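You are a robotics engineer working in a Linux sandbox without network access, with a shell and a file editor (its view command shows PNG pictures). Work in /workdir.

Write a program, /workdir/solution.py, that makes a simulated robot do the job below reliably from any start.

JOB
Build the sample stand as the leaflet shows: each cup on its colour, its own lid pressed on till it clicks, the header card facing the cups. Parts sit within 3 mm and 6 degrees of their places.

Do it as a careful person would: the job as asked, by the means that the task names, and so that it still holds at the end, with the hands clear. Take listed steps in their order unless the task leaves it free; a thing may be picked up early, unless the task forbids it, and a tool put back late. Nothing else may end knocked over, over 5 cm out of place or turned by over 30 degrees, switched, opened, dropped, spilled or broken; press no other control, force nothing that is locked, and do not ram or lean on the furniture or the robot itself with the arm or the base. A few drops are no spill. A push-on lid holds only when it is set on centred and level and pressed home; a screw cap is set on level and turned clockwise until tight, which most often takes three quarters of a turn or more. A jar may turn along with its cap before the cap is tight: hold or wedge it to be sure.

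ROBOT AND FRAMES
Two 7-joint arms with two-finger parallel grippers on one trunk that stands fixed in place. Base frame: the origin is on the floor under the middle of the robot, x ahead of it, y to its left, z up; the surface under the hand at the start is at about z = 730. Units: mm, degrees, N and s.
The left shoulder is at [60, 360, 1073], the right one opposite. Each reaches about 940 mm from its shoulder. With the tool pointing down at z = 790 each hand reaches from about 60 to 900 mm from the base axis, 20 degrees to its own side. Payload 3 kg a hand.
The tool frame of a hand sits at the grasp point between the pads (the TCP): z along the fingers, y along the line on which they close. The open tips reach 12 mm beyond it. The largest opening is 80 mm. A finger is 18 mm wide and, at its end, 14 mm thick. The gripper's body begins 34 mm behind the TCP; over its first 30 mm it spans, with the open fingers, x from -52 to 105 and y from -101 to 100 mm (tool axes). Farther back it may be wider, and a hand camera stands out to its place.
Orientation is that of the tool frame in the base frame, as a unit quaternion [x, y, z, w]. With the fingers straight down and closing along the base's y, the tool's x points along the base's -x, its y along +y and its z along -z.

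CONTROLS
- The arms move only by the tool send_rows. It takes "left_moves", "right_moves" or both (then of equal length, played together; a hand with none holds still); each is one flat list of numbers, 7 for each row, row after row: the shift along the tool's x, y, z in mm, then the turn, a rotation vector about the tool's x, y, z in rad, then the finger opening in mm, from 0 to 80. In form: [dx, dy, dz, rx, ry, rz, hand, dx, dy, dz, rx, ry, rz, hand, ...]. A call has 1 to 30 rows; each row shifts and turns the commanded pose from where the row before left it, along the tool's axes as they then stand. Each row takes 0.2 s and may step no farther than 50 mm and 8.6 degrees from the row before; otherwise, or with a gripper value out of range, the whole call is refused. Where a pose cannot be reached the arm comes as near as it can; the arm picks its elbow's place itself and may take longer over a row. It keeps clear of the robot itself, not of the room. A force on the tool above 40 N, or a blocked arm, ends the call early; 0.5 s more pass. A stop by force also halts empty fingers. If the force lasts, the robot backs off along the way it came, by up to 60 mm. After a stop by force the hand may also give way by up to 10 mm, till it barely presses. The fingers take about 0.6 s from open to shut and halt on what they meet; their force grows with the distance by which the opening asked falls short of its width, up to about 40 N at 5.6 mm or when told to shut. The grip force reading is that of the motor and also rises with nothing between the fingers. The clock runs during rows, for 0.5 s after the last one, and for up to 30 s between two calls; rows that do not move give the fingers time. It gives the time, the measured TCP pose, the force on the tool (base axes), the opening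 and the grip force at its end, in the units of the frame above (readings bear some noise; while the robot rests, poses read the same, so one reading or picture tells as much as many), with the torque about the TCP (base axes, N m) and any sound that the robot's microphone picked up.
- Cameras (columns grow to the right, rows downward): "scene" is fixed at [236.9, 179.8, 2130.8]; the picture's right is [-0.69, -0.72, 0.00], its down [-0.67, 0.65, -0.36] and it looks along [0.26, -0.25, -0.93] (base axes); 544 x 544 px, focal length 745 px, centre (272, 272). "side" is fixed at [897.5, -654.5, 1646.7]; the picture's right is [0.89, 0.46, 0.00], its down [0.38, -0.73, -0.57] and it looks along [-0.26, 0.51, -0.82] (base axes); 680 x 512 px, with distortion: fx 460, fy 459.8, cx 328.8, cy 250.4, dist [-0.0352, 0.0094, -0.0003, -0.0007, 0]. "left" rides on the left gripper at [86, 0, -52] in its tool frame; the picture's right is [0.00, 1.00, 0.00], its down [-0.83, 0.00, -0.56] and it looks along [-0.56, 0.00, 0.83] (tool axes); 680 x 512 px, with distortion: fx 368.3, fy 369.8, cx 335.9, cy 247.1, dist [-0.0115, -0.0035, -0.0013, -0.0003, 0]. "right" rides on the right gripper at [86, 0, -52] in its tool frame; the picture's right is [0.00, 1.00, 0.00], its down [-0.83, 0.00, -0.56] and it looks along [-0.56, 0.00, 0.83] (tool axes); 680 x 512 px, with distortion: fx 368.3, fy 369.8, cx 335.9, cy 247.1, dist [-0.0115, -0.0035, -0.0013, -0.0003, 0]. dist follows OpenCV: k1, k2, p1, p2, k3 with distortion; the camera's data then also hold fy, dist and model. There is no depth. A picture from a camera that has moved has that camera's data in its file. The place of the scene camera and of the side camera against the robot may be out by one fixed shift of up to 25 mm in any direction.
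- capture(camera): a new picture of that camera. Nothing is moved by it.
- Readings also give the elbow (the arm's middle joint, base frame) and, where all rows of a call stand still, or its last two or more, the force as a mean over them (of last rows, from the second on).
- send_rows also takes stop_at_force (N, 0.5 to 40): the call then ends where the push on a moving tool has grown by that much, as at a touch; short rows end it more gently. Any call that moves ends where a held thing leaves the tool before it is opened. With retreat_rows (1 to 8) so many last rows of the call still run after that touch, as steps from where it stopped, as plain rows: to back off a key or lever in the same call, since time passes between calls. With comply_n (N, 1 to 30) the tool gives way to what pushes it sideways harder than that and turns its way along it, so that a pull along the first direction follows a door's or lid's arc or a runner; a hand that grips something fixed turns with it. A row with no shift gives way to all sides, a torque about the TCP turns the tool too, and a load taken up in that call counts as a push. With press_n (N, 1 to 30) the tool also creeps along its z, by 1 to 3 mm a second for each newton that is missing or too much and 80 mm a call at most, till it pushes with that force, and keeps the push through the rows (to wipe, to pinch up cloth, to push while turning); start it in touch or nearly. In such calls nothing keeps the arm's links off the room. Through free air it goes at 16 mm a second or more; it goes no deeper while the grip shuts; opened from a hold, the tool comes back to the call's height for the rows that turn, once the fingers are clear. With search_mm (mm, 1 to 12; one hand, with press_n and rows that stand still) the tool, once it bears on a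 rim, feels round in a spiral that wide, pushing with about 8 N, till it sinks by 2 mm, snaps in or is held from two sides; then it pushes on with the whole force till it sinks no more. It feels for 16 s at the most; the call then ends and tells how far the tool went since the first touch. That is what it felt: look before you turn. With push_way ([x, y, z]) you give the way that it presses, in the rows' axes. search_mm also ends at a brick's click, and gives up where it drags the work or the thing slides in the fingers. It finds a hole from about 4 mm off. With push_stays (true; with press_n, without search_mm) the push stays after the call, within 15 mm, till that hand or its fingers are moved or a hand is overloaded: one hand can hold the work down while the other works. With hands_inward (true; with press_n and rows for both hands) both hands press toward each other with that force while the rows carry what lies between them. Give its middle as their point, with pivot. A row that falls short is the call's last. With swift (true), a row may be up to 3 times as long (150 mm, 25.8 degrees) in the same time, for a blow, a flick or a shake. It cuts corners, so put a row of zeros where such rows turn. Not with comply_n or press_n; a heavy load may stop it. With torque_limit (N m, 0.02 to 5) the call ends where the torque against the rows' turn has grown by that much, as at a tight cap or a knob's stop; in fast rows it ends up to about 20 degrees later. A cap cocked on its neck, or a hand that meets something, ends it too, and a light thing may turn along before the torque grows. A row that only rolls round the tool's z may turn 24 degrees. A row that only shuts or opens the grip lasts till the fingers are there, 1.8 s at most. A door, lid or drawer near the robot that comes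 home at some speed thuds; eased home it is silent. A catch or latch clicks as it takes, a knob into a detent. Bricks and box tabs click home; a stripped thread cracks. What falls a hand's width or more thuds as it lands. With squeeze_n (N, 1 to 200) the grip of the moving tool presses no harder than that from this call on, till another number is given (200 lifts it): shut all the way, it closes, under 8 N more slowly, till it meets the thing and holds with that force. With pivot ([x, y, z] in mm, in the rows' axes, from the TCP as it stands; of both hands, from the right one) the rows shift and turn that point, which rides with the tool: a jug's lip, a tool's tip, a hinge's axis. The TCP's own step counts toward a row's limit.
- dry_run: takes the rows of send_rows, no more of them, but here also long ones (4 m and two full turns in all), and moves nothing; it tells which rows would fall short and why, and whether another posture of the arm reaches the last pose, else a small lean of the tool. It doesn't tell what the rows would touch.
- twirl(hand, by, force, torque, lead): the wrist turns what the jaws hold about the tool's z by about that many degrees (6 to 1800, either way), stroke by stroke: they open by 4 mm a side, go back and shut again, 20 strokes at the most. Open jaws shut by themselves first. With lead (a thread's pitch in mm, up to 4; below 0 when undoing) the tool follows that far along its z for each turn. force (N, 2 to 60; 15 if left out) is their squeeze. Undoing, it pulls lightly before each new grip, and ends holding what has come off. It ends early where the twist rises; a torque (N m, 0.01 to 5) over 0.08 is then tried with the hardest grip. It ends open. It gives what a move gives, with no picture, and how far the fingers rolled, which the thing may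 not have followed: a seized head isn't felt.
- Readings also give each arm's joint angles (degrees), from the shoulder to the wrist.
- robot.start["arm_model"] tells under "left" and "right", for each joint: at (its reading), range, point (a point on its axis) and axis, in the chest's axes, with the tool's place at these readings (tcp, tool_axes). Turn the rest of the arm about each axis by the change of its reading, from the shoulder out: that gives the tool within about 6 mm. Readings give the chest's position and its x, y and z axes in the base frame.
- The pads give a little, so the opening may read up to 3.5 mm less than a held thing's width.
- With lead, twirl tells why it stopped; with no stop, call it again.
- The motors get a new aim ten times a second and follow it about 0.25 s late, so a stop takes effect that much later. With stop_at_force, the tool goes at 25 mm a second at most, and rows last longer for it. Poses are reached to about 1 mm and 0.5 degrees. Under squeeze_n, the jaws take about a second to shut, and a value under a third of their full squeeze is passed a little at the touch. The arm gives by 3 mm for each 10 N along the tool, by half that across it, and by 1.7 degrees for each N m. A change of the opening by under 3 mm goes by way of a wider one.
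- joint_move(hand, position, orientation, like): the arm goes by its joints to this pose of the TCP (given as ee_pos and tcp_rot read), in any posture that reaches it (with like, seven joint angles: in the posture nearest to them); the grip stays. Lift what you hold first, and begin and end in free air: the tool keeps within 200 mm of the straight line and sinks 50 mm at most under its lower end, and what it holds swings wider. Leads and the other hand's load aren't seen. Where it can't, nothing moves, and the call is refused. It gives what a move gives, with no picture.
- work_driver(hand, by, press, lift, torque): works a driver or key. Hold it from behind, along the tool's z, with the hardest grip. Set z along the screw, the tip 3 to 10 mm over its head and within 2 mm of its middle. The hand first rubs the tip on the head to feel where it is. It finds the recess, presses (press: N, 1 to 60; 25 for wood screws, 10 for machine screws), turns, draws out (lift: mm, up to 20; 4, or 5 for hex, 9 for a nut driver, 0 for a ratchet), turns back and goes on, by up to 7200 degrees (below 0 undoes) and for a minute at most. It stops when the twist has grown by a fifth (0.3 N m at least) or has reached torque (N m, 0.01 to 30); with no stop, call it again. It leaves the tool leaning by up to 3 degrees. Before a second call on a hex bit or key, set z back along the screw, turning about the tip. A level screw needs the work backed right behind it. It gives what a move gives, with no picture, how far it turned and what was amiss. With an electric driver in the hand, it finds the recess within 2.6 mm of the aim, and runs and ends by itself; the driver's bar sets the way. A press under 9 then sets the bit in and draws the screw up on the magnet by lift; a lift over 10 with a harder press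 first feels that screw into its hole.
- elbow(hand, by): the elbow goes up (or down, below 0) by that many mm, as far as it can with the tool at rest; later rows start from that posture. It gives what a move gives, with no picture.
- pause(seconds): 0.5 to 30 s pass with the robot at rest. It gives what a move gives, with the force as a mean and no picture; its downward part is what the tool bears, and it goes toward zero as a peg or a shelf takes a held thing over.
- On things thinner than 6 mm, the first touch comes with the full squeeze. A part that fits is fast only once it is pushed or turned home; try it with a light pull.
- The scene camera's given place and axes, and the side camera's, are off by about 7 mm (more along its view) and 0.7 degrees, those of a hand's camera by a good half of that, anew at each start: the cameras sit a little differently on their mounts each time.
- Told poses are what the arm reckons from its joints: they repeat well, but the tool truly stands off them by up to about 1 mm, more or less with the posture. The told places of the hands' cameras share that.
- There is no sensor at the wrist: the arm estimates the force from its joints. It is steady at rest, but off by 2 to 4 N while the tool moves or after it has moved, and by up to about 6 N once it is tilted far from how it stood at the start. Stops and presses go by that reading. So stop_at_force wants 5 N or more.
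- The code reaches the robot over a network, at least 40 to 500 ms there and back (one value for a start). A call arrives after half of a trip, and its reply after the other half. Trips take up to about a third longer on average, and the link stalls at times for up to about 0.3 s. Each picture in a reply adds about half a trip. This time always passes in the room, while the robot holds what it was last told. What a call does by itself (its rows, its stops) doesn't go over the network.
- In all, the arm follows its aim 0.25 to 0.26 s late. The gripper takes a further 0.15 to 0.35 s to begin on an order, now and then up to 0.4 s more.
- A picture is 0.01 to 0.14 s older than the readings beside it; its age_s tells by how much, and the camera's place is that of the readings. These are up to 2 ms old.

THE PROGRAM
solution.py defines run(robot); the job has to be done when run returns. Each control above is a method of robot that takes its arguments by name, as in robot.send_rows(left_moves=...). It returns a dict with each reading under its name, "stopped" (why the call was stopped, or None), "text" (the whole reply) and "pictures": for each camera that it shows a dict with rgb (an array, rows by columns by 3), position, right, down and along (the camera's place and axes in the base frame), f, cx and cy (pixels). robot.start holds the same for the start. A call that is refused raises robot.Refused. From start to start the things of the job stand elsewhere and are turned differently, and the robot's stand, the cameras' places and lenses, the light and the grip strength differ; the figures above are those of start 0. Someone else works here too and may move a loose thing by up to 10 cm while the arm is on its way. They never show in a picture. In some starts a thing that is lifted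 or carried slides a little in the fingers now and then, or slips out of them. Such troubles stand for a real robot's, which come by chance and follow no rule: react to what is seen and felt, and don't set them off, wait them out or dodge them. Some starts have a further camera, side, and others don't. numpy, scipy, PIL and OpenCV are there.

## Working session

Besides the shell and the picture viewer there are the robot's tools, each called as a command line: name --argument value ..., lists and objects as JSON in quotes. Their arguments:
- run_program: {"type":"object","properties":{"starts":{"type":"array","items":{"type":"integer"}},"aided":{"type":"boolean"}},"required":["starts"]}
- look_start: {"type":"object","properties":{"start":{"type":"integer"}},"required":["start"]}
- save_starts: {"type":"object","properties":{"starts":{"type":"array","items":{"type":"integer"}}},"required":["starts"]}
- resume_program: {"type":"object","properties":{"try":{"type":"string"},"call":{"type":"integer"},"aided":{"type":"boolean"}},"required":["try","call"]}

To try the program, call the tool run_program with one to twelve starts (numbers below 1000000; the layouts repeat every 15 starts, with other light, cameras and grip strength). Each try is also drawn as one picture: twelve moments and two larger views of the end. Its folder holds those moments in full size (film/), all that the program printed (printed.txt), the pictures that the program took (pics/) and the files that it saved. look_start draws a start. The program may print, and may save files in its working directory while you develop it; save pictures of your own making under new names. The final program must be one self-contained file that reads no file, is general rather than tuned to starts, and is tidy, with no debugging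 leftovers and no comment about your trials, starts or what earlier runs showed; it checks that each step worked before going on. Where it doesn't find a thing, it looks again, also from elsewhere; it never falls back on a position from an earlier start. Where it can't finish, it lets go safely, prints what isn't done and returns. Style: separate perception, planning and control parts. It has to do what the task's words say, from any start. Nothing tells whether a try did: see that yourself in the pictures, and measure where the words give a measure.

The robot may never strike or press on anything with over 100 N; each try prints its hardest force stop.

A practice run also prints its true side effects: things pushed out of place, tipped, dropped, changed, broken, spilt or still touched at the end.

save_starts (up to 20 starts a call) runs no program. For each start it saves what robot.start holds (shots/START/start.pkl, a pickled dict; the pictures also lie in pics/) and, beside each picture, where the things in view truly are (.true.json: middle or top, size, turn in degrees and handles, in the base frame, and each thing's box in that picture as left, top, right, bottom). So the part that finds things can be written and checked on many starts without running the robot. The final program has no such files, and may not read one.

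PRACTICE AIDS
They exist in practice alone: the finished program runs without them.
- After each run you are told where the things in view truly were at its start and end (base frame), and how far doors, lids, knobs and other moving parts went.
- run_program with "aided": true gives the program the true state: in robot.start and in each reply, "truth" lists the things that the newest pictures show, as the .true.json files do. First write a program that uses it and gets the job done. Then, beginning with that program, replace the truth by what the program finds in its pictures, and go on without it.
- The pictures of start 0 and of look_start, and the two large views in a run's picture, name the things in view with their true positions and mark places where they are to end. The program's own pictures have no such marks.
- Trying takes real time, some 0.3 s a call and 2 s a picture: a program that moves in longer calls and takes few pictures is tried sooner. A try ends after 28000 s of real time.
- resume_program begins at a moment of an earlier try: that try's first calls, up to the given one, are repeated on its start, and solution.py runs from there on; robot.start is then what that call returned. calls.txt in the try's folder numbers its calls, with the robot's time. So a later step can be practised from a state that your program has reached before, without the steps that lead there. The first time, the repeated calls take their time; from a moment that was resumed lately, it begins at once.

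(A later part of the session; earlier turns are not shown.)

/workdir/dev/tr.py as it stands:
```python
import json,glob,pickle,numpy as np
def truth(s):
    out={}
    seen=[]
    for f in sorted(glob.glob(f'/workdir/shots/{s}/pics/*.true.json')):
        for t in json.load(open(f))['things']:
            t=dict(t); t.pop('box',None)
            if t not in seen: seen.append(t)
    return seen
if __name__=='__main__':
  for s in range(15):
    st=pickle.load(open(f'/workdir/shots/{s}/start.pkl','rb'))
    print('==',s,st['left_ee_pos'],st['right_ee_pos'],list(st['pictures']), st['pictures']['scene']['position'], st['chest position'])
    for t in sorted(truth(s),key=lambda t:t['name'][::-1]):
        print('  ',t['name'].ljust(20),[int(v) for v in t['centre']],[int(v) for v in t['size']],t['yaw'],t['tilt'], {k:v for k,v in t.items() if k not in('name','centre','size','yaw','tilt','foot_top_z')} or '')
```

View /workdir/dev/m0.png

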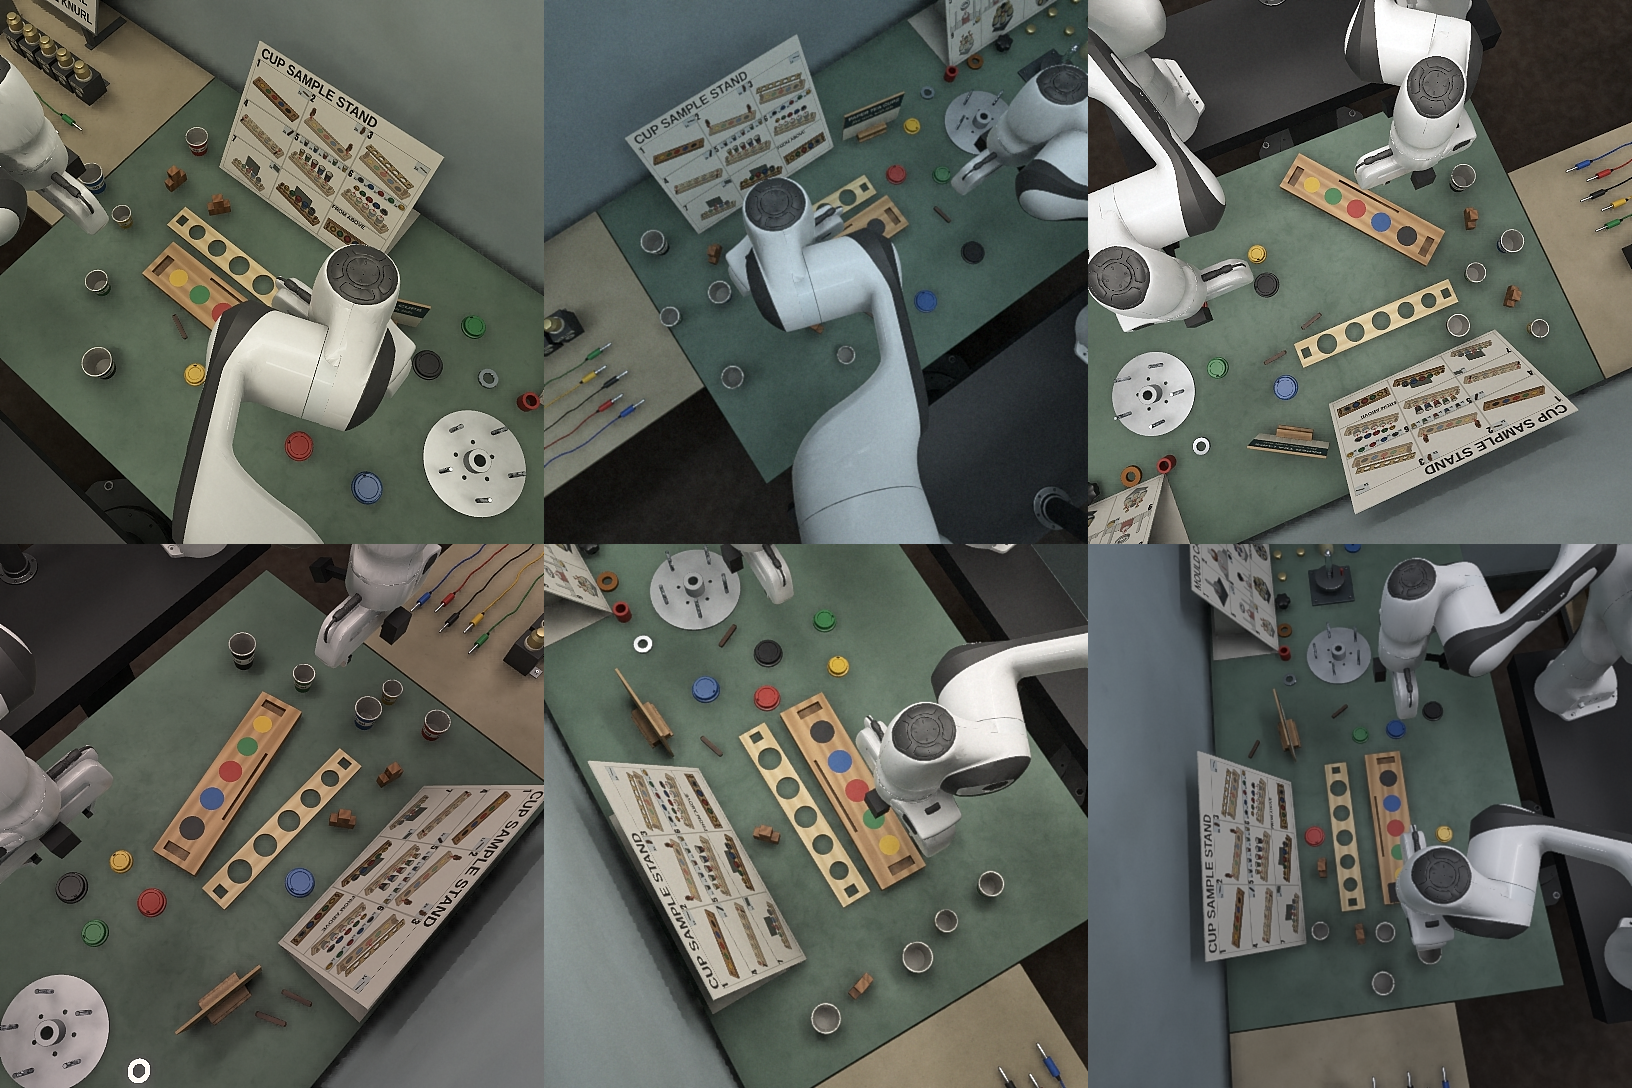

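View /workdir/dev/m1.png

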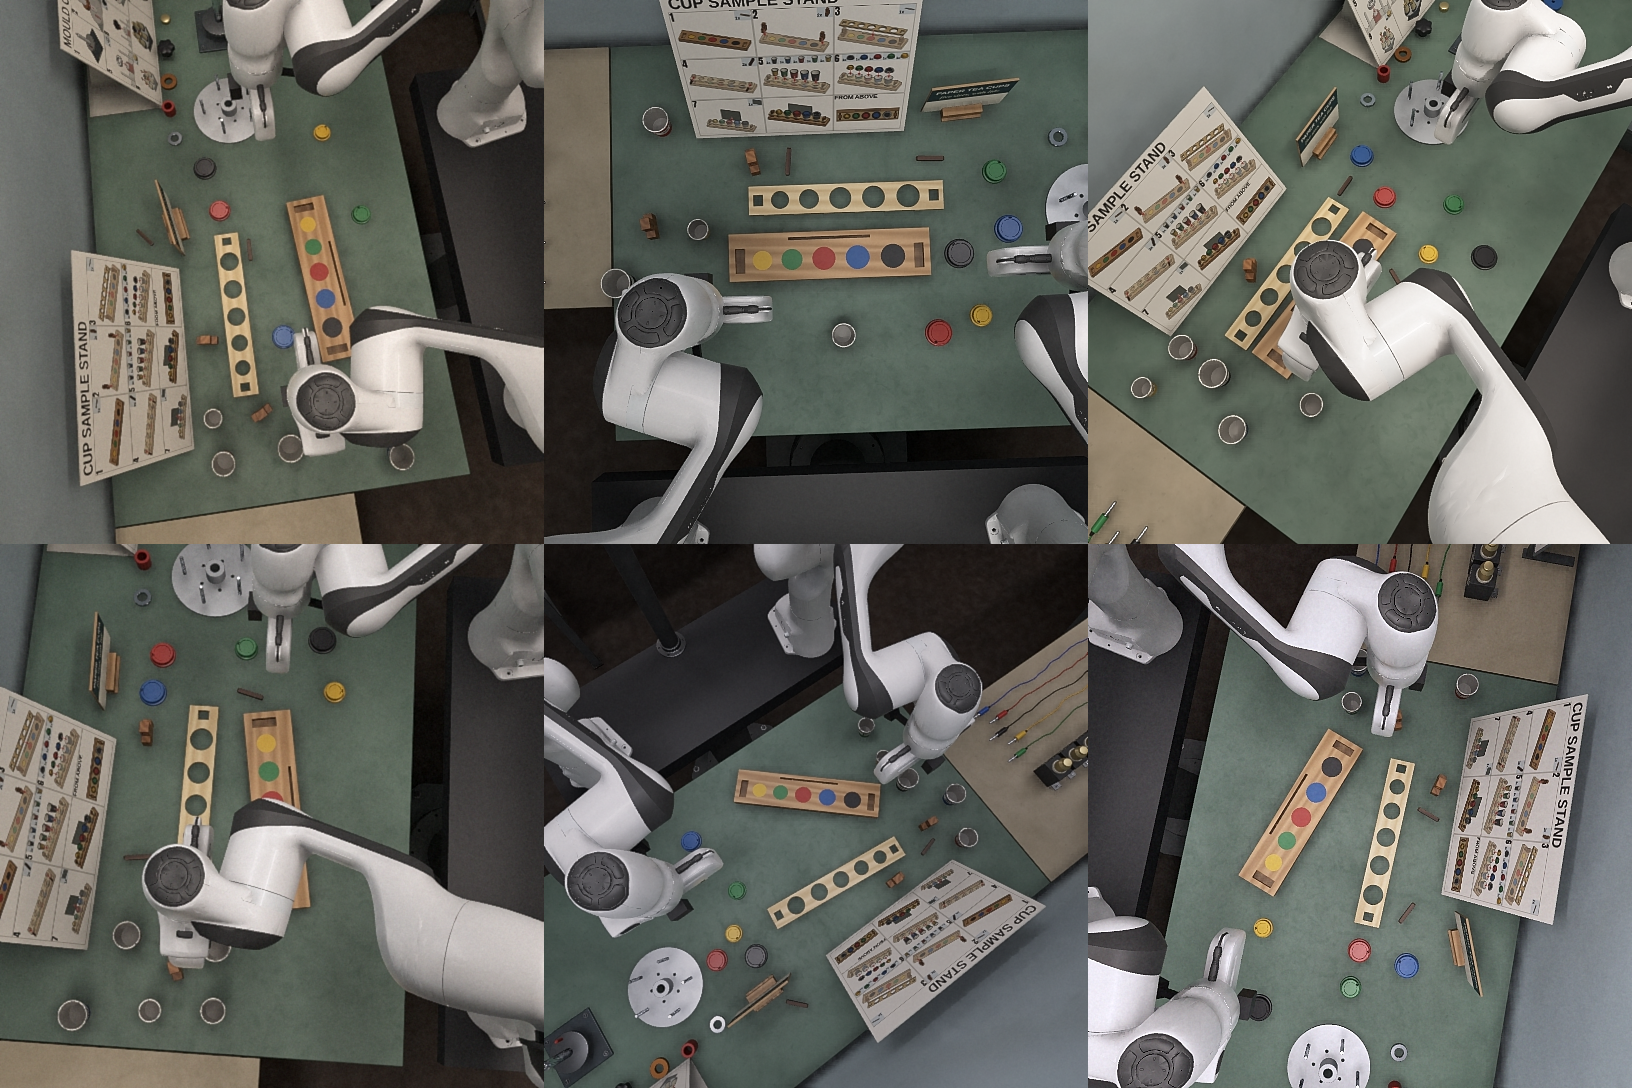

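```bash
cd /workdir; python3 dev/tr.py | tail -n +151; python3 - <<'E'
import sys; sys.path.insert(0,'dev')
from tr import truth
print(sorted({t['name'] for s in range(15) for t in truth(s)}))
E
```

```text
   yellow sample cup    [645, 269, 751] [41, 41, 42] -175.0 0 
   wooden upright       [781, 161, 758] [18, 48, 55] -78.0 0 
   wooden upright       [658, 367, 758] [18, 48, 55] 100.0 0 
== 9 [508.8, 150.9, 1025.1] [540.6, -320.1, 986.4] ['scene', 'right', 'left', 'side'] [ 406.5  270.8 1803. ] [0.0, 0.1, 1073.0]
   red cup lid          [633, -204, 737] [54, 54, 14] 83.0 0 
   blue cup lid         [737, -266, 737] [57, 57, 14] 53.0 0 
   green cup lid        [489, -277, 737] [49, 49, 14] -99.0 0 
   yellow cup lid       [474, -139, 737] [45, 45, 14] 72.0 0 
   header card          [842, -241, 793] [160, 5, 115] -88.0 0 
   sample stand base    [613, 61, 741] [396, 94, 22] -92.0 0 
   holed shelf          [712, 65, 734] [390, 58, 9] -90.0 0 
   dark cross peg       [726, -176, 734] [9, 56, 9] -179.0 0 
   dark cross peg       [501, -48, 734] [9, 56, 9] -118.0 0 
   red sample cup       [787, 329, 755] [50, 50, 50] -24.0 0 
   blue sample cup      [599, 397, 758] [53, 53, 56] -74.0 0 
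   black sample cup     [695, 333, 762] [56, 56, 64] 125.0 0 
   green sample cup     [500, 275, 753] [46, 46, 47] 36.0 0 
   yellow sample cup    [803, 435, 751] [41, 41, 42] -156.0 0 
   wooden upright       [780, 113, 758] [18, 48, 55] -146.0 0 
   wooden upright       [507, 161, 758] [18, 48, 55] 85.0 0 
== 10 [604.5, 245.0, 1067.1] [511.9, -217.0, 1031.5] ['scene', 'right', 'left', 'side'] [ 483.5  326.  2187. ] [0.2, -0.1, 1072.8]
   red cup lid          [757, -280, 737] [54, 54, 14] 106.0 0 
   blue cup lid         [770, -197, 737] [57, 57, 14] 89.0 0 
   green cup lid        [586, -305, 737] [49, 49, 14] 70.0 0 
   yellow cup lid       [399, -222, 737] [45, 45, 14] -90.0 0 
   header card          [868, -230, 793] [160, 5, 115] -88.0 0 
   sample stand base    [503, 31, 741] [396, 94, 22] 99.0 0 
   holed shelf          [661, 22, 734] [390, 58, 9] -90.0 0 
   dark cross peg       [765, 143, 734] [9, 56, 9] -83.0 0 
   dark cross peg       [571, -206, 734] [9, 56, 9] -105.0 0 
   red sample cup       [763, 296, 755] [50, 50, 50] -167.0 0 
   blue sample cup      [845, 445, 758] [53, 53, 56] -100.0 0 
   black sample cup     [596, 305, 762] [56, 56, 64] -6.0 0 
   green sample cup     [593, 421, 753] [46, 46, 47] -105.0 0 
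   yellow sample cup    [709, 428, 751] [41, 41, 42] 56.0 0 
   wooden upright       [671, 348, 758] [18, 48, 55] -161.0 0 
   wooden upright       [770, -107, 758] [18, 48, 55] 2.0 0 
== 11 [593.8, 249.7, 1005.0] [553.3, -285.6, 1049.3] ['scene', 'right', 'left', 'side'] [ 704.3  -93.8 1802.2] [-0.0, 0.2, 1073.2]
   red cup lid          [685, -378, 737] [54, 54, 14] 85.0 0 
   blue cup lid         [385, -270, 737] [57, 57, 14] 149.0 0 
   green cup lid        [568, -241, 737] [49, 49, 14] 37.0 0 
   yellow cup lid       [655, -307, 737] [45, 45, 14] 100.0 0 
   header card          [820, -321, 793] [160, 5, 115] -90.0 0 
   sample stand base    [462, 64, 741] [396, 94, 22] 48.0 0 
   holed shelf          [704, -11, 734] [390, 58, 9] -96.0 0 
   dark cross peg       [772, 244, 734] [9, 56, 9] 15.0 0 
   dark cross peg       [887, -270, 734] [9, 56, 9] 133.0 0 
   red sample cup       [811, 331, 755] [50, 50, 50] 83.0 0 
   blue sample cup      [701, 380, 758] [53, 53, 56] -89.0 0 
   black sample cup     [594, 300, 762] [56, 56, 64] 47.0 0 
   green sample cup     [403, 308, 753] [46, 46, 47] 68.0 0 
   yellow sample cup    [505, 291, 751] [41, 41, 42] 22.0 0 
   wooden upright       [723, 281, 758] [18, 48, 55] -8.0 0 
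   wooden upright       [789, 114, 758] [18, 48, 55] -178.0 0 
== 12 [639.9, 220.6, 1023.7] [474.3, -324.0, 1056.7] ['scene', 'right', 'left', 'side'] [ 640.3  -58.1 1827.6] [-0.0, -0.1, 1073.0]
   red cup lid          [683, -299, 737] [54, 54, 14] 98.0 0 
   blue cup lid         [796, -313, 737] [57, 57, 14] -114.0 0 
   green cup lid        [678, -384, 737] [49, 49, 14] 131.0 0 
   yellow cup lid       [456, -288, 737] [45, 45, 14] -83.0 0 
   header card          [912, -245, 793] [160, 5, 115] -69.0 0 
   sample stand base    [493, -10, 741] [396, 94, 22] 70.0 0 
   holed shelf          [696, -43, 734] [390, 58, 9] -92.0 0 
   dark cross peg       [784, 38, 734] [9, 56, 9] -110.0 0 
   dark cross peg       [775, -195, 734] [9, 56, 9] -27.0 0 
   red sample cup       [815, 344, 755] [50, 50, 50] -175.0 0 
   blue sample cup      [558, 353, 758] [53, 53, 56] -4.0 0 
   black sample cup     [645, 404, 762] [56, 56, 64] 171.0 0 
   green sample cup     [561, 257, 753] [46, 46, 47] 56.0 0 
   yellow sample cup    [369, 329, 751] [41, 41, 42] -116.0 0 
   wooden upright       [794, 109, 758] [18, 48, 55] 166.0 0 
   wooden upright       [669, 244, 758] [18, 48, 55] 21.0 0 
== 13 [518.9, 61.0, 995.9] [429.5, -281.6, 980.8] ['scene', 'right', 'left', 'side'] [ 345.1   73.6 1851.1] [-0.2, 0.0, 1073.1]
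   red cup lid          [646, -390, 737] [54, 54, 14] 62.0 0 
   blue cup lid         [399, -288, 737] [57, 57, 14] 150.0 0 
   green cup lid        [739, -402, 737] [49, 49, 14] 13.0 0 
   yellow cup lid       [368, -167, 737] [45, 45, 14] 56.0 0 
   header card          [877, -358, 793] [160, 5, 115] -87.0 0 
   sample stand base    [598, -102, 741] [396, 94, 22] -85.0 0 
   holed shelf          [712, -85, 734] [390, 58, 9] -90.0 0 
   dark cross peg       [752, -319, 734] [9, 56, 9] -46.0 0 
   dark cross peg       [789, -254, 734] [9, 56, 9] 127.0 0 
   red sample cup       [719, 290, 755] [50, 50, 50] -108.0 0 
   blue sample cup      [437, 162, 758] [53, 53, 56] 128.0 0 
   black sample cup     [695, 180, 762] [56, 56, 64] 161.0 0 
   green sample cup     [451, -64, 753] [46, 46, 47] 86.0 0 
   yellow sample cup    [561, 238, 751] [41, 41, 42] -127.0 0 
   wooden upright       [633, 283, 758] [18, 48, 55] -149.0 0 
   wooden upright       [799, -39, 758] [18, 48, 55] -47.0 0 
== 14 [620.6, 174.4, 988.7] [445.2, -265.3, 990.5] ['scene', 'right', 'left', 'side'] [ 635.5 -300.  1844.5] [-0.1, 0.0, 1073.0]
   red cup lid          [466, 26, 737] [54, 54, 14] 59.0 0 
   blue cup lid         [843, -417, 737] [57, 57, 14] 97.0 0 
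   green cup lid        [776, -289, 737] [49, 49, 14] -14.0 0 
   yellow cup lid       [406, -100, 737] [45, 45, 14] 159.0 0 
   header card          [941, -252, 793] [160, 5, 115] -120.0 0 
   sample stand base    [607, -19, 741] [396, 94, 22] -88.0 0 
   holed shelf          [709, -30, 734] [390, 58, 9] -89.0 0 
   dark cross peg       [665, 225, 734] [9, 56, 9] 8.0 0 
   dark cross peg       [637, -323, 734] [9, 56, 9] 65.0 0 
   red sample cup       [689, 400, 755] [50, 50, 50] 147.0 0 
   blue sample cup      [512, 365, 758] [53, 53, 56] 173.0 0 
   black sample cup     [422, 186, 762] [56, 56, 64] 26.0 0 
   green sample cup     [467, 293, 753] [46, 46, 47] 177.0 0 
   yellow sample cup    [577, 259, 751] [41, 41, 42] 78.0 0 
   wooden upright       [812, -149, 758] [18, 48, 55] -78.0 0 
   wooden upright       [724, 228, 758] [18, 48, 55] -21.0 0 
['black sample cup', 'blue cup lid', 'blue sample cup', 'dark cross peg', 'green cup lid', 'green sample cup', 'header card', 'holed shelf', 'red cup lid', 'red sample cup', 'sample stand base', 'wooden upright', 'yellow cup lid', 'yellow sample cup']
```

look_start --start 8

```text
time_s: 0.0
left_ee_pos: [487.9, 206.4, 997.8]
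left_tcp_rot: [0.001, 1.0, 0.0, 0.0]
left_ft_force: [0.0, 0.0, 0.0]
left_ft_torque: [0.0, 0.0, 0.0]
left_width: 80.1
left_finger_force: 0.0
left_joint angles: [13.2, -10.3, 6.5, 141.9, 1.6, 48.3, 18.5]
left_elbow: [80.9, 345.1, 1398.9]
right_ee_pos: [539.8, -301.5, 1007.6]
right_tcp_rot: [-0.002, 1.0, 0.0, 0.0]
right_ft_force: [0.0, 0.0, 0.0]
right_ft_torque: [0.0, 0.0, 0.0]
right_width: 80.1
right_finger_force: 0.0
right_joint angles: [3.9, -6.4, 3.0, 136.0, 0.4, 50.4, 6.5]
right_elbow: [106.0, -351.9, 1395.9]
chest position: [0.2, 0.1, 1073.0]
chest axes: [[1.0, 0.0, 0.0], [0.0, 1.0, 0.0], [0.0, 0.0, 1.0]]
pictures: runs/002_start8/pics/000_scene.png, runs/002_start8/pics/000_right.png, runs/002_start8/pics/000_left.png, runs/002_start8/pics/000_side.png
```

View /workdir/runs/002_start8/pics/000_scene.png

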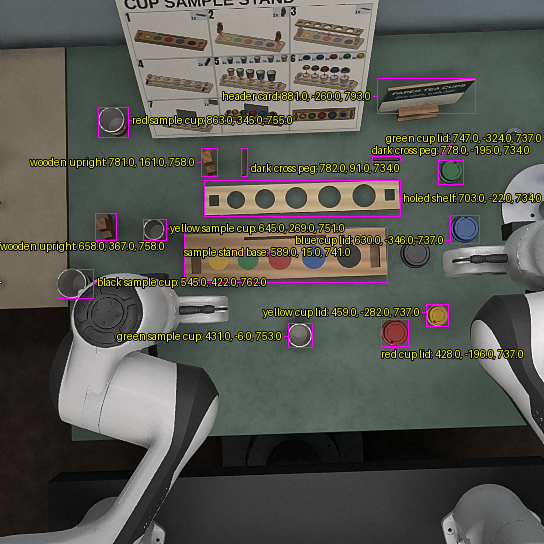

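```bash
cd /workdir; cat > dev/lib0.py <<'E'
import numpy as np, cv2, pickle, time
from scipy.spatial.transform import Rotation as Rot
DOWN = np.diag([-1.0, 1.0, -1.0])
def Rz(d): return Rot.from_euler('z', d, degrees=True).as_matrix()
def Ry(d): return Rot.from_euler('y', d, degrees=True).as_matrix()
def Rx(d): return Rot.from_euler('x', d, degrees=True).as_matrix()
class B:
    def __init__(s, robot):
        s.r = robot; s.last = robot.start; s.w = {h: robot.start[h+'_width'] for h in ('left','right')}
        s.w = {h:min(80,v) for h,v in s.w.items()}
        s.n=0
    def pose(s, h):
        return np.array(s.last[h+'_ee_pos'], float), Rot.from_quat(s.last[h+'_tcp_rot']).as_matrix()
    def rows(s, h, p, R, w=None, step=45, turn=8):
        p0, R0 = s.pose(h)
        if w is not None: s.w[h] = w
        rv = Rot.from_matrix(R0.T @ R).as_rotvec()
        n = int(max(1, np.ceil(np.linalg.norm(p-p0)/step), np.ceil(np.degrees(np.linalg.norm(rv))/turn)))
        out = []; Rc = R0
        for i in range(n):
            out.append(list(Rc.T @ (p-p0)/n) + list(rv/n) + [s.w[h]])
            Rc = Rc @ Rot.from_rotvec(rv/n).as_matrix()
        return out
    def send(s,h,rows,**k):
        for i in range(0,len(rows),30):
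            s.last = s.r.send_rows(**{h+'_moves':[float(v) for r in rows[i:i+30] for v in r]}, **k)
            if s.last['stopped']: print('STOP',s.last['stopped']); break
        return s.last
    def go(s, h, p, R=None, w=None, step=45, **k):
        p=np.array(p,float)
        if R is None: R=s.pose(h)[1]
        s.send(h,s.rows(h,p,R,w,step),**k)
        q,Q=s.pose(h)
        print(h,'go',p.round(1),'err',(q-p).round(1),np.degrees(Rot.from_matrix(Q@R.T).as_rotvec()).round(2),'F',s.last[h+'_ft_force'],'w',s.last[h+'_width'],'t',s.last['time_s'],list(s.last.get('pictures',{})))
        return s.last
    def cap(s,c,name=None):
        r=s.r.capture(camera=c); p=r['pictures'][c]
        s.n+=1
        pickle.dump(dict(pic=p,rd={k:v for k,v in r.items() if k!='pictures'},last={k:v for k,v in s.last.items() if k not in('pictures','arm_model')}),open(f'{name or s.n}.pkl','wb'))
        return p
CAM=np.array([86.,0,-52]); ALONG=np.array([-0.563,0,0.8265])
def view(target,dist,R):
    return np.array(target,float)-R@(CAM+ALONG*dist)
E
cat dev/lib0.py > solution.py; cat >> solution.py <<'E'
def run(robot):
    b=B(robot)
    print(dir(robot))
    t=time.time()
    b.go('right',[540,-400,1050],DOWN)
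    print(b.last['text'])
    R=Ry(-15)@DOWN
    b.go('left',view([900,60,830],330,R),R)
    b.cap('left'); 
    for y in (180,60,-60):
        for (x,z) in ((930,885),(900,835),(865,780)):
            b.go('left',view([x,y,z],190,R),R)
            b.cap('left')
    print(time.time()-t)
    r=robot.capture(camera='left'); print(r.keys(), r['text'])
    b.go('left',[600,200,1050],DOWN)
E
python3 - <<'E'
# locate leaflet corners in start 8 (scene + side)
import pickle,numpy as np,cv2
s=pickle.load(open('/workdir/shots/8/start.pkl','rb'))
cv2.imwrite('/workdir/dev/a.png',np.hstack([s['pictures']['side']['rgb'],s['pictures']['left']['rgb']])[...,::-1])
E
```

```text
(no output)
```

View /workdir/dev/a.png

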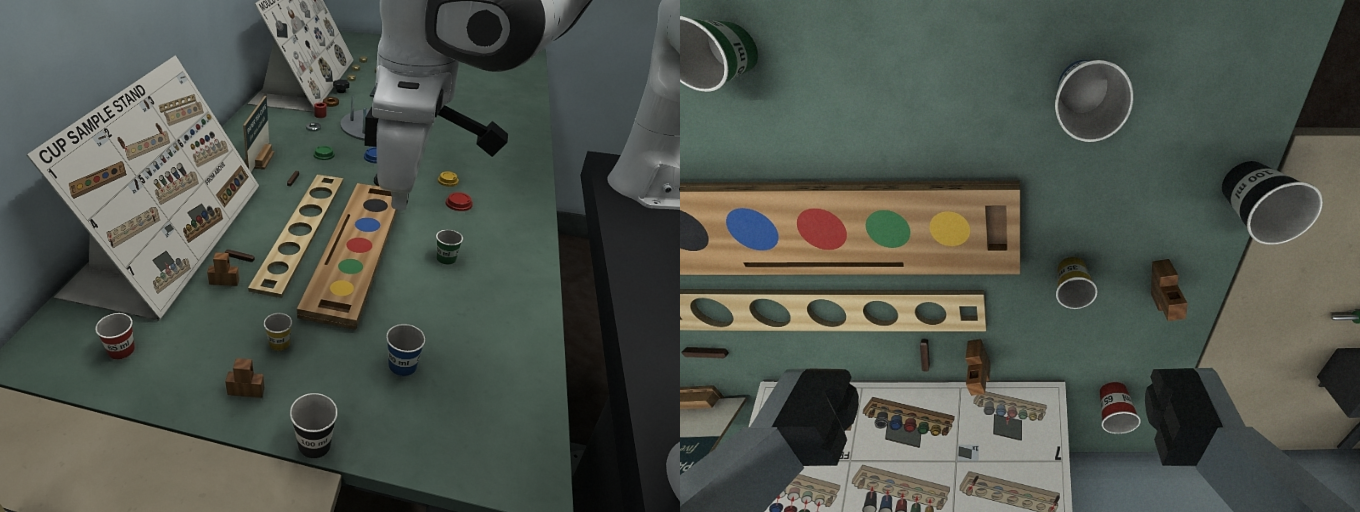

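```bash
cd /workdir; python3 - <<'E'
import pickle,numpy as np,cv2
s=pickle.load(open('/workdir/shots/8/start.pkl','rb'))
def ray(p,u,v):
    K=np.array([[p['f'],0,p['cx']],[0,p.get('fy',p['f']),p['cy']],[0,0,1]])
    x,y=cv2.undistortPoints(np.array([[[u,v]]],float),K,p.get('dist',np.zeros(5)))[0,0]
    return p['position'],x*p['right']+y*p['down']+p['along']
def onz(p,u,v,z):
    o,d=ray(p,u,v); return o+d*(z-o[2])/d[2]
p=s['pictures']['side']
a=onz(p,159,318,730);b=onz(p,259,187,730);print(a,b)
for uv,y in (((29,153),a[1]),((176,57),b[1])):
    o,d=ray(p,*uv); print(o+d*(y-o[1])/d[1])
p=s['pictures']['left'];print(onz(p,385,382,730),onz(p,80,382,730))
E
```

```text
[837.15742404 260.72708857 730.        ] [ 835.71506201 -165.98864029  730.        ]
[986.22974317 260.72708857 997.80503313]
[ 988.19258343 -165.98864029  995.55738441]
[846.90409607 274.0187215  730.        ] [ 849.04724391 -157.3297963   730.        ]
```

```bash
cd /workdir; cat dev/lib0.py > solution.py; cat >> solution.py <<'E'
def run(robot):
    b=B(robot)
    print(dir(robot))
    t=time.time()
    b.go('right',[540,-400,1050],DOWN)
    print(b.last['text'])
    R=Ry(-26)@DOWN
    def on(y,u): return [842+0.5*u,y,730+0.866*u]
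    b.go('left',view(on(55,130),330,R),R)
    b.cap('left'); 
    for y in (195,55,-85):
        for u in (205,125,45):
            b.go('left',view(on(y,u),165 if u>50 else 185,R),R)
            b.cap('left')
    print(time.time()-t)
    r=robot.capture(camera='left'); print(r.keys(), r['text'])
    b.go('left',[600,200,1050],DOWN)
E
```

```text
(no output)
```

run_program --starts '[8]'

```text
start 8: the program ran to its end; ended at 26 s after 23 calls; force stops 0; side effects: none; picture: runs/003_start8/film.png
truly, at the start (base frame, mm): sample stand base middle [589.0, 15.0, 741.0], turned -90.0 degrees; holed shelf middle [703.0, -22.0, 734.0], turned -90.0 degrees; wooden upright middle [781.0, 161.0, 758.0], turned -78.0 degrees; dark cross peg middle [782.0, 91.0, 734.0], turned -96.0 degrees; wooden upright middle [658.0, 367.0, 758.0], turned 100.0 degrees; dark cross peg middle [778.0, -195.0, 734.0], turned 178.0 degrees; header card middle [881.0, -260.0, 793.0], turned -85.0 degrees; yellow sample cup middle [645.0, 269.0, 751.0], turned -175.0 degrees; green sample cup middle [431.0, -6.0, 753.0], turned 155.0 degrees; red sample cup middle [863.0, 345.0, 755.0], turned -24.0 degrees; blue sample cup middle [462.0, 263.0, 758.0], turned -75.0 degrees; black sample cup middle [545.0, 422.0, 762.0], turned -43.0 degrees; yellow cup lid middle [459.0, -282.0, 737.0], turned -125.0 degrees; green cup lid middle [747.0, -324.0, 737.0], turned 67.0 degrees; red cup lid middle [428.0, -196.0, 737.0], turned -117.0 degrees; blue cup lid middle [630.0, -346.0, 737.0], turned 89.0 degrees
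truly, at the end (base frame, mm): sample stand base middle [589.0, 15.0, 741.0], turned -90.0 degrees; holed shelf middle [703.0, -22.0, 734.0], turned -90.0 degrees; wooden upright middle [781.0, 161.0, 758.0], turned -78.0 degrees; dark cross peg middle [782.0, 91.0, 734.0], turned -96.0 degrees; wooden upright middle [658.0, 367.0, 758.0], turned 100.0 degrees; dark cross peg middle [778.0, -195.0, 734.0], turned 178.0 degrees; header card middle [881.0, -260.0, 793.0], turned -85.0 degrees; yellow sample cup middle [645.0, 269.0, 751.0], turned -175.0 degrees; green sample cup middle [431.0, -6.0, 753.0], turned 155.0 degrees; red sample cup middle [863.0, 345.0, 755.0], turned -24.0 degrees; blue sample cup middle [462.0, 263.0, 758.0], turned -75.0 degrees; black sample cup middle [545.0, 422.0, 762.0], turned -43.0 degrees; yellow cup lid middle [459.0, -282.0, 737.0], turned -125.0 degrees; green cup lid middle [747.0, -324.0, 737.0], turned 67.0 degrees; red cup lid middle [428.0, -196.0, 737.0], turned -117.0 degrees; blue cup lid middle [630.0, -346.0, 737.0], turned 89.0 degrees
__doc__', '__eq__', '__firstlineno__', '__format__', '__ge__', '__getattr__', '__getattribute__', '__getstate__', '__gt__', '__hash__', '__init__', '__init_subclass__', '__le__', '__lt__', '__module__', '__ne__', '__new__', '__reduce__', '__reduce_ex__', '__repr__', '__setattr__', '__sizeof__', '__static_attributes__', '__str__', '__subclasshook__', '__weakref__', '_answer', '_n', 'start']
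right go [ 540. -400. 1050.] err [-0.1  0.   0.1] [0.11 0.   0.23] F [-1.6, -0.4, 0.0] w 80.1 t 1.3 []
time_s: 1.3
left_ee_pos: [488.0, 206.4, 997.7]
left_tcp_rot: [0.001, 1.0, 0.0, 0.0]
left_ft_force: [0.5, -0.3, -0.4]
left_ft_torque: [0.11, 0.03, 0.0]
left_width: 80.1
left_finger_force: 0.0
left_joint angles: [13.2, -10.3, 6.6, 141.9, 1.6, 48.3, 18.5]
left_elbow: [80.9, 345.1, 1398.9]
right_ee_pos: [539.9, -400.0, 1050.1]
right_tcp_rot: [-0.002, 1.0, 0.001, 0.0]
right_ft_force: [-1.6, -0.4, 0.0]
right_ft_torque: [-0.11, -0.07, 0.09]
right_width: 80.1
right_finger_force: 0.1
right_joint angles: [-1.2, -9.9, -3.5, 133.1, -0.6, 56.8, -4.6]
right_elbow: [87.0, -366.1, 1398.0]
right joints allow a turn about the tool's z of: [120.0, -210.0]
chest position: [0.3, 0.3, 1073.0]
chest axes: [[1.0, -0.0001, -0.0001], [0.0001, 1.0, -0.0002], [0.0001, 0.0002, 1.0]]
left go [720.5  55.  997.2] err [ 0.3  0.6 -0.2] [-0.03  0.46  0.11] F [-0.6, -1.0, 0.1] w 80.1 t 3.4 []
left go [901.3 195.  980.3] err [-0.1 -1.3  1.9] [ 0.14 -0.24 -0.09] F [-0.2, -1.5, 0.0] w 80.1 t 6.5 []
left go [861.3 195.  911.1] err [ 0.1  0.5 -0.4] [ 0.03 -0.24 -0.11] F [1.3, -1.1, 0.3] w 80.1 t 8.7 []
left go [803.9 195.  851.7] err [ 0.6 -0.1 -0.2] [-0.14 -0.24  0.09] F [2.1, -2.4, -0.1] w 80.1 t 10.2 []
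left go [901.3  55.  980.3] err [ -8.4  12.3 -11.8] [-0.11  0.23 -0.03] F [0.7, -0.9, 0.6] w 80.1 t 12.7 []
left go [861.3  55.  911.1] err [-0.2  1.  -0.2] [-0.14  0.23  0.09] F [0.7, -1.5, -1.0] w 80.1 t 14.5 []
left go [803.9  55.  851.7] err [ 0.2 -0.6  0.3] [ 0.22 -0.35  0.05] F [0.9, -1.7, 0.6] w 80.1 t 16.1 []
left go [901.3 -85.  980.3] err [-46.1  65.8 -60.3] [-0.03  0.12  0.11] F [1.7, -1.2, 1.0] w 80.1 t 18.2 []
left go [861.3 -85.  911.1] err [-6.2 65.   9.1] [-0.03 -0.02  0.11] F [1.3, -1.7, 1.2] w 80.1 t 19.7 []
left go [803.9 -85.  851.7] err [-0.6  0.   0.1] [ 0.16 -0.02 -0.2 ] F [0.8, -1.8, 0.8] w 80.1 t 21.7 []
27.388587713241577
dict_keys(['stopped', 'text', 'taken', 'pictures']) taken
left go [ 600.  200. 1050.] err [-0.8 -1.  -1. ] [-0.11  0.11  0.23] F [0.4, -0.5, 0.6] w 80.1 t 25.8 []
```

```bash
cd /workdir; ls runs/003_start8 runs/003_start8/*/; cat runs/003_start8/calls.txt | cut -c1-200 | head -30; python3 -c "
import cv2,glob,numpy as np
f=sorted(glob.glob('runs/003_start8/pics/*left.png'));print(f)
"
```

```text
runs/003_start8:
1.pkl
10.pkl
2.pkl
3.pkl
4.pkl
5.pkl
6.pkl
7.pkl
8.pkl
9.pkl
calls.txt
film
film.png
pics
printed.txt
solution.py

runs/003_start8/film/:
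00_0s.png
01_0s.png
02_6s.png
03_6s.png
04_13s.png
05_13s.png
06_18s.png
07_18s.png
08_26s.png
09_26s.png
10_26s.png
11_26s.png

runs/003_start8/pics/:
000_left.json
000_left.png
000_right.json
000_right.png
000_scene.json
000_scene.png
000_side.json
000_side.png
003_left.json
003_left.png
006_left.json
006_left.png
008_left.json
008_left.png
010_left.json
010_left.png
013_left.json
013_left.png
015_left.json
015_left.png
017_left.json
017_left.png
020_left.json
020_left.png
022_left.json
022_left.png
024_left.json
024_left.png
025_left.json
025_left.png
1 1.3 s send_rows
2 3.4 s send_rows
3 3.6 s capture
4 6.5 s send_rows
5 6.7 s capture
6 8.7 s send_rows
7 8.9 s capture
8 10.2 s send_rows
9 10.4 s capture
10 12.7 s send_rows
11 12.9 s capture
12 14.5 s send_rows
13 14.7 s capture
14 16.1 s send_rows
15 16.4 s capture
16 18.2 s send_rows
17 18.5 s capture
18 19.7 s send_rows
19 19.9 s capture
20 21.7 s send_rows
21 21.9 s capture
22 22.3 s capture
23 25.8 s send_rows
['runs/003_start8/pics/000_left.png', 'runs/003_start8/pics/003_left.png', 'runs/003_start8/pics/006_left.png', 'runs/003_start8/pics/008_left.png', 'runs/003_start8/pics/010_left.png', 'runs/003_start8/pics/013_left.png', 'runs/003_start8/pics/015_left.png', 'runs/003_start8/pics/017_left.png', 'runs/003_start8/pics/020_left.png', 'runs/003_start8/pics/022_left.png', 'runs/003_start8/pics/024_left.png', 'runs/003_start8/pics/025_left.png']
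```

```bash
cd /workdir; python3 -c "
import cv2,glob,numpy as np
f=sorted(glob.glob('runs/003_start8/pics/*left.png'))[1:]
def L(i):
    im=cv2.imread(f[i])[::-1,::-1].astype(float); return np.clip(im*1.6,0,255).astype(np.uint8)
cv2.imwrite('dev/a.png',cv2.resize(L(0),None,fx=2,fy=2,interpolation=cv2.INTER_CUBIC))
cv2.imwrite('dev/b.png',np.vstack([np.hstack([L(1),L(4)]),np.hstack([L(2),L(5)])]))
cv2.imwrite('dev/c.png',np.vstack([np.hstack([L(3),L(6)]),np.hstack([L(8),L(9)])]))
"
```

```text
(no output)
```

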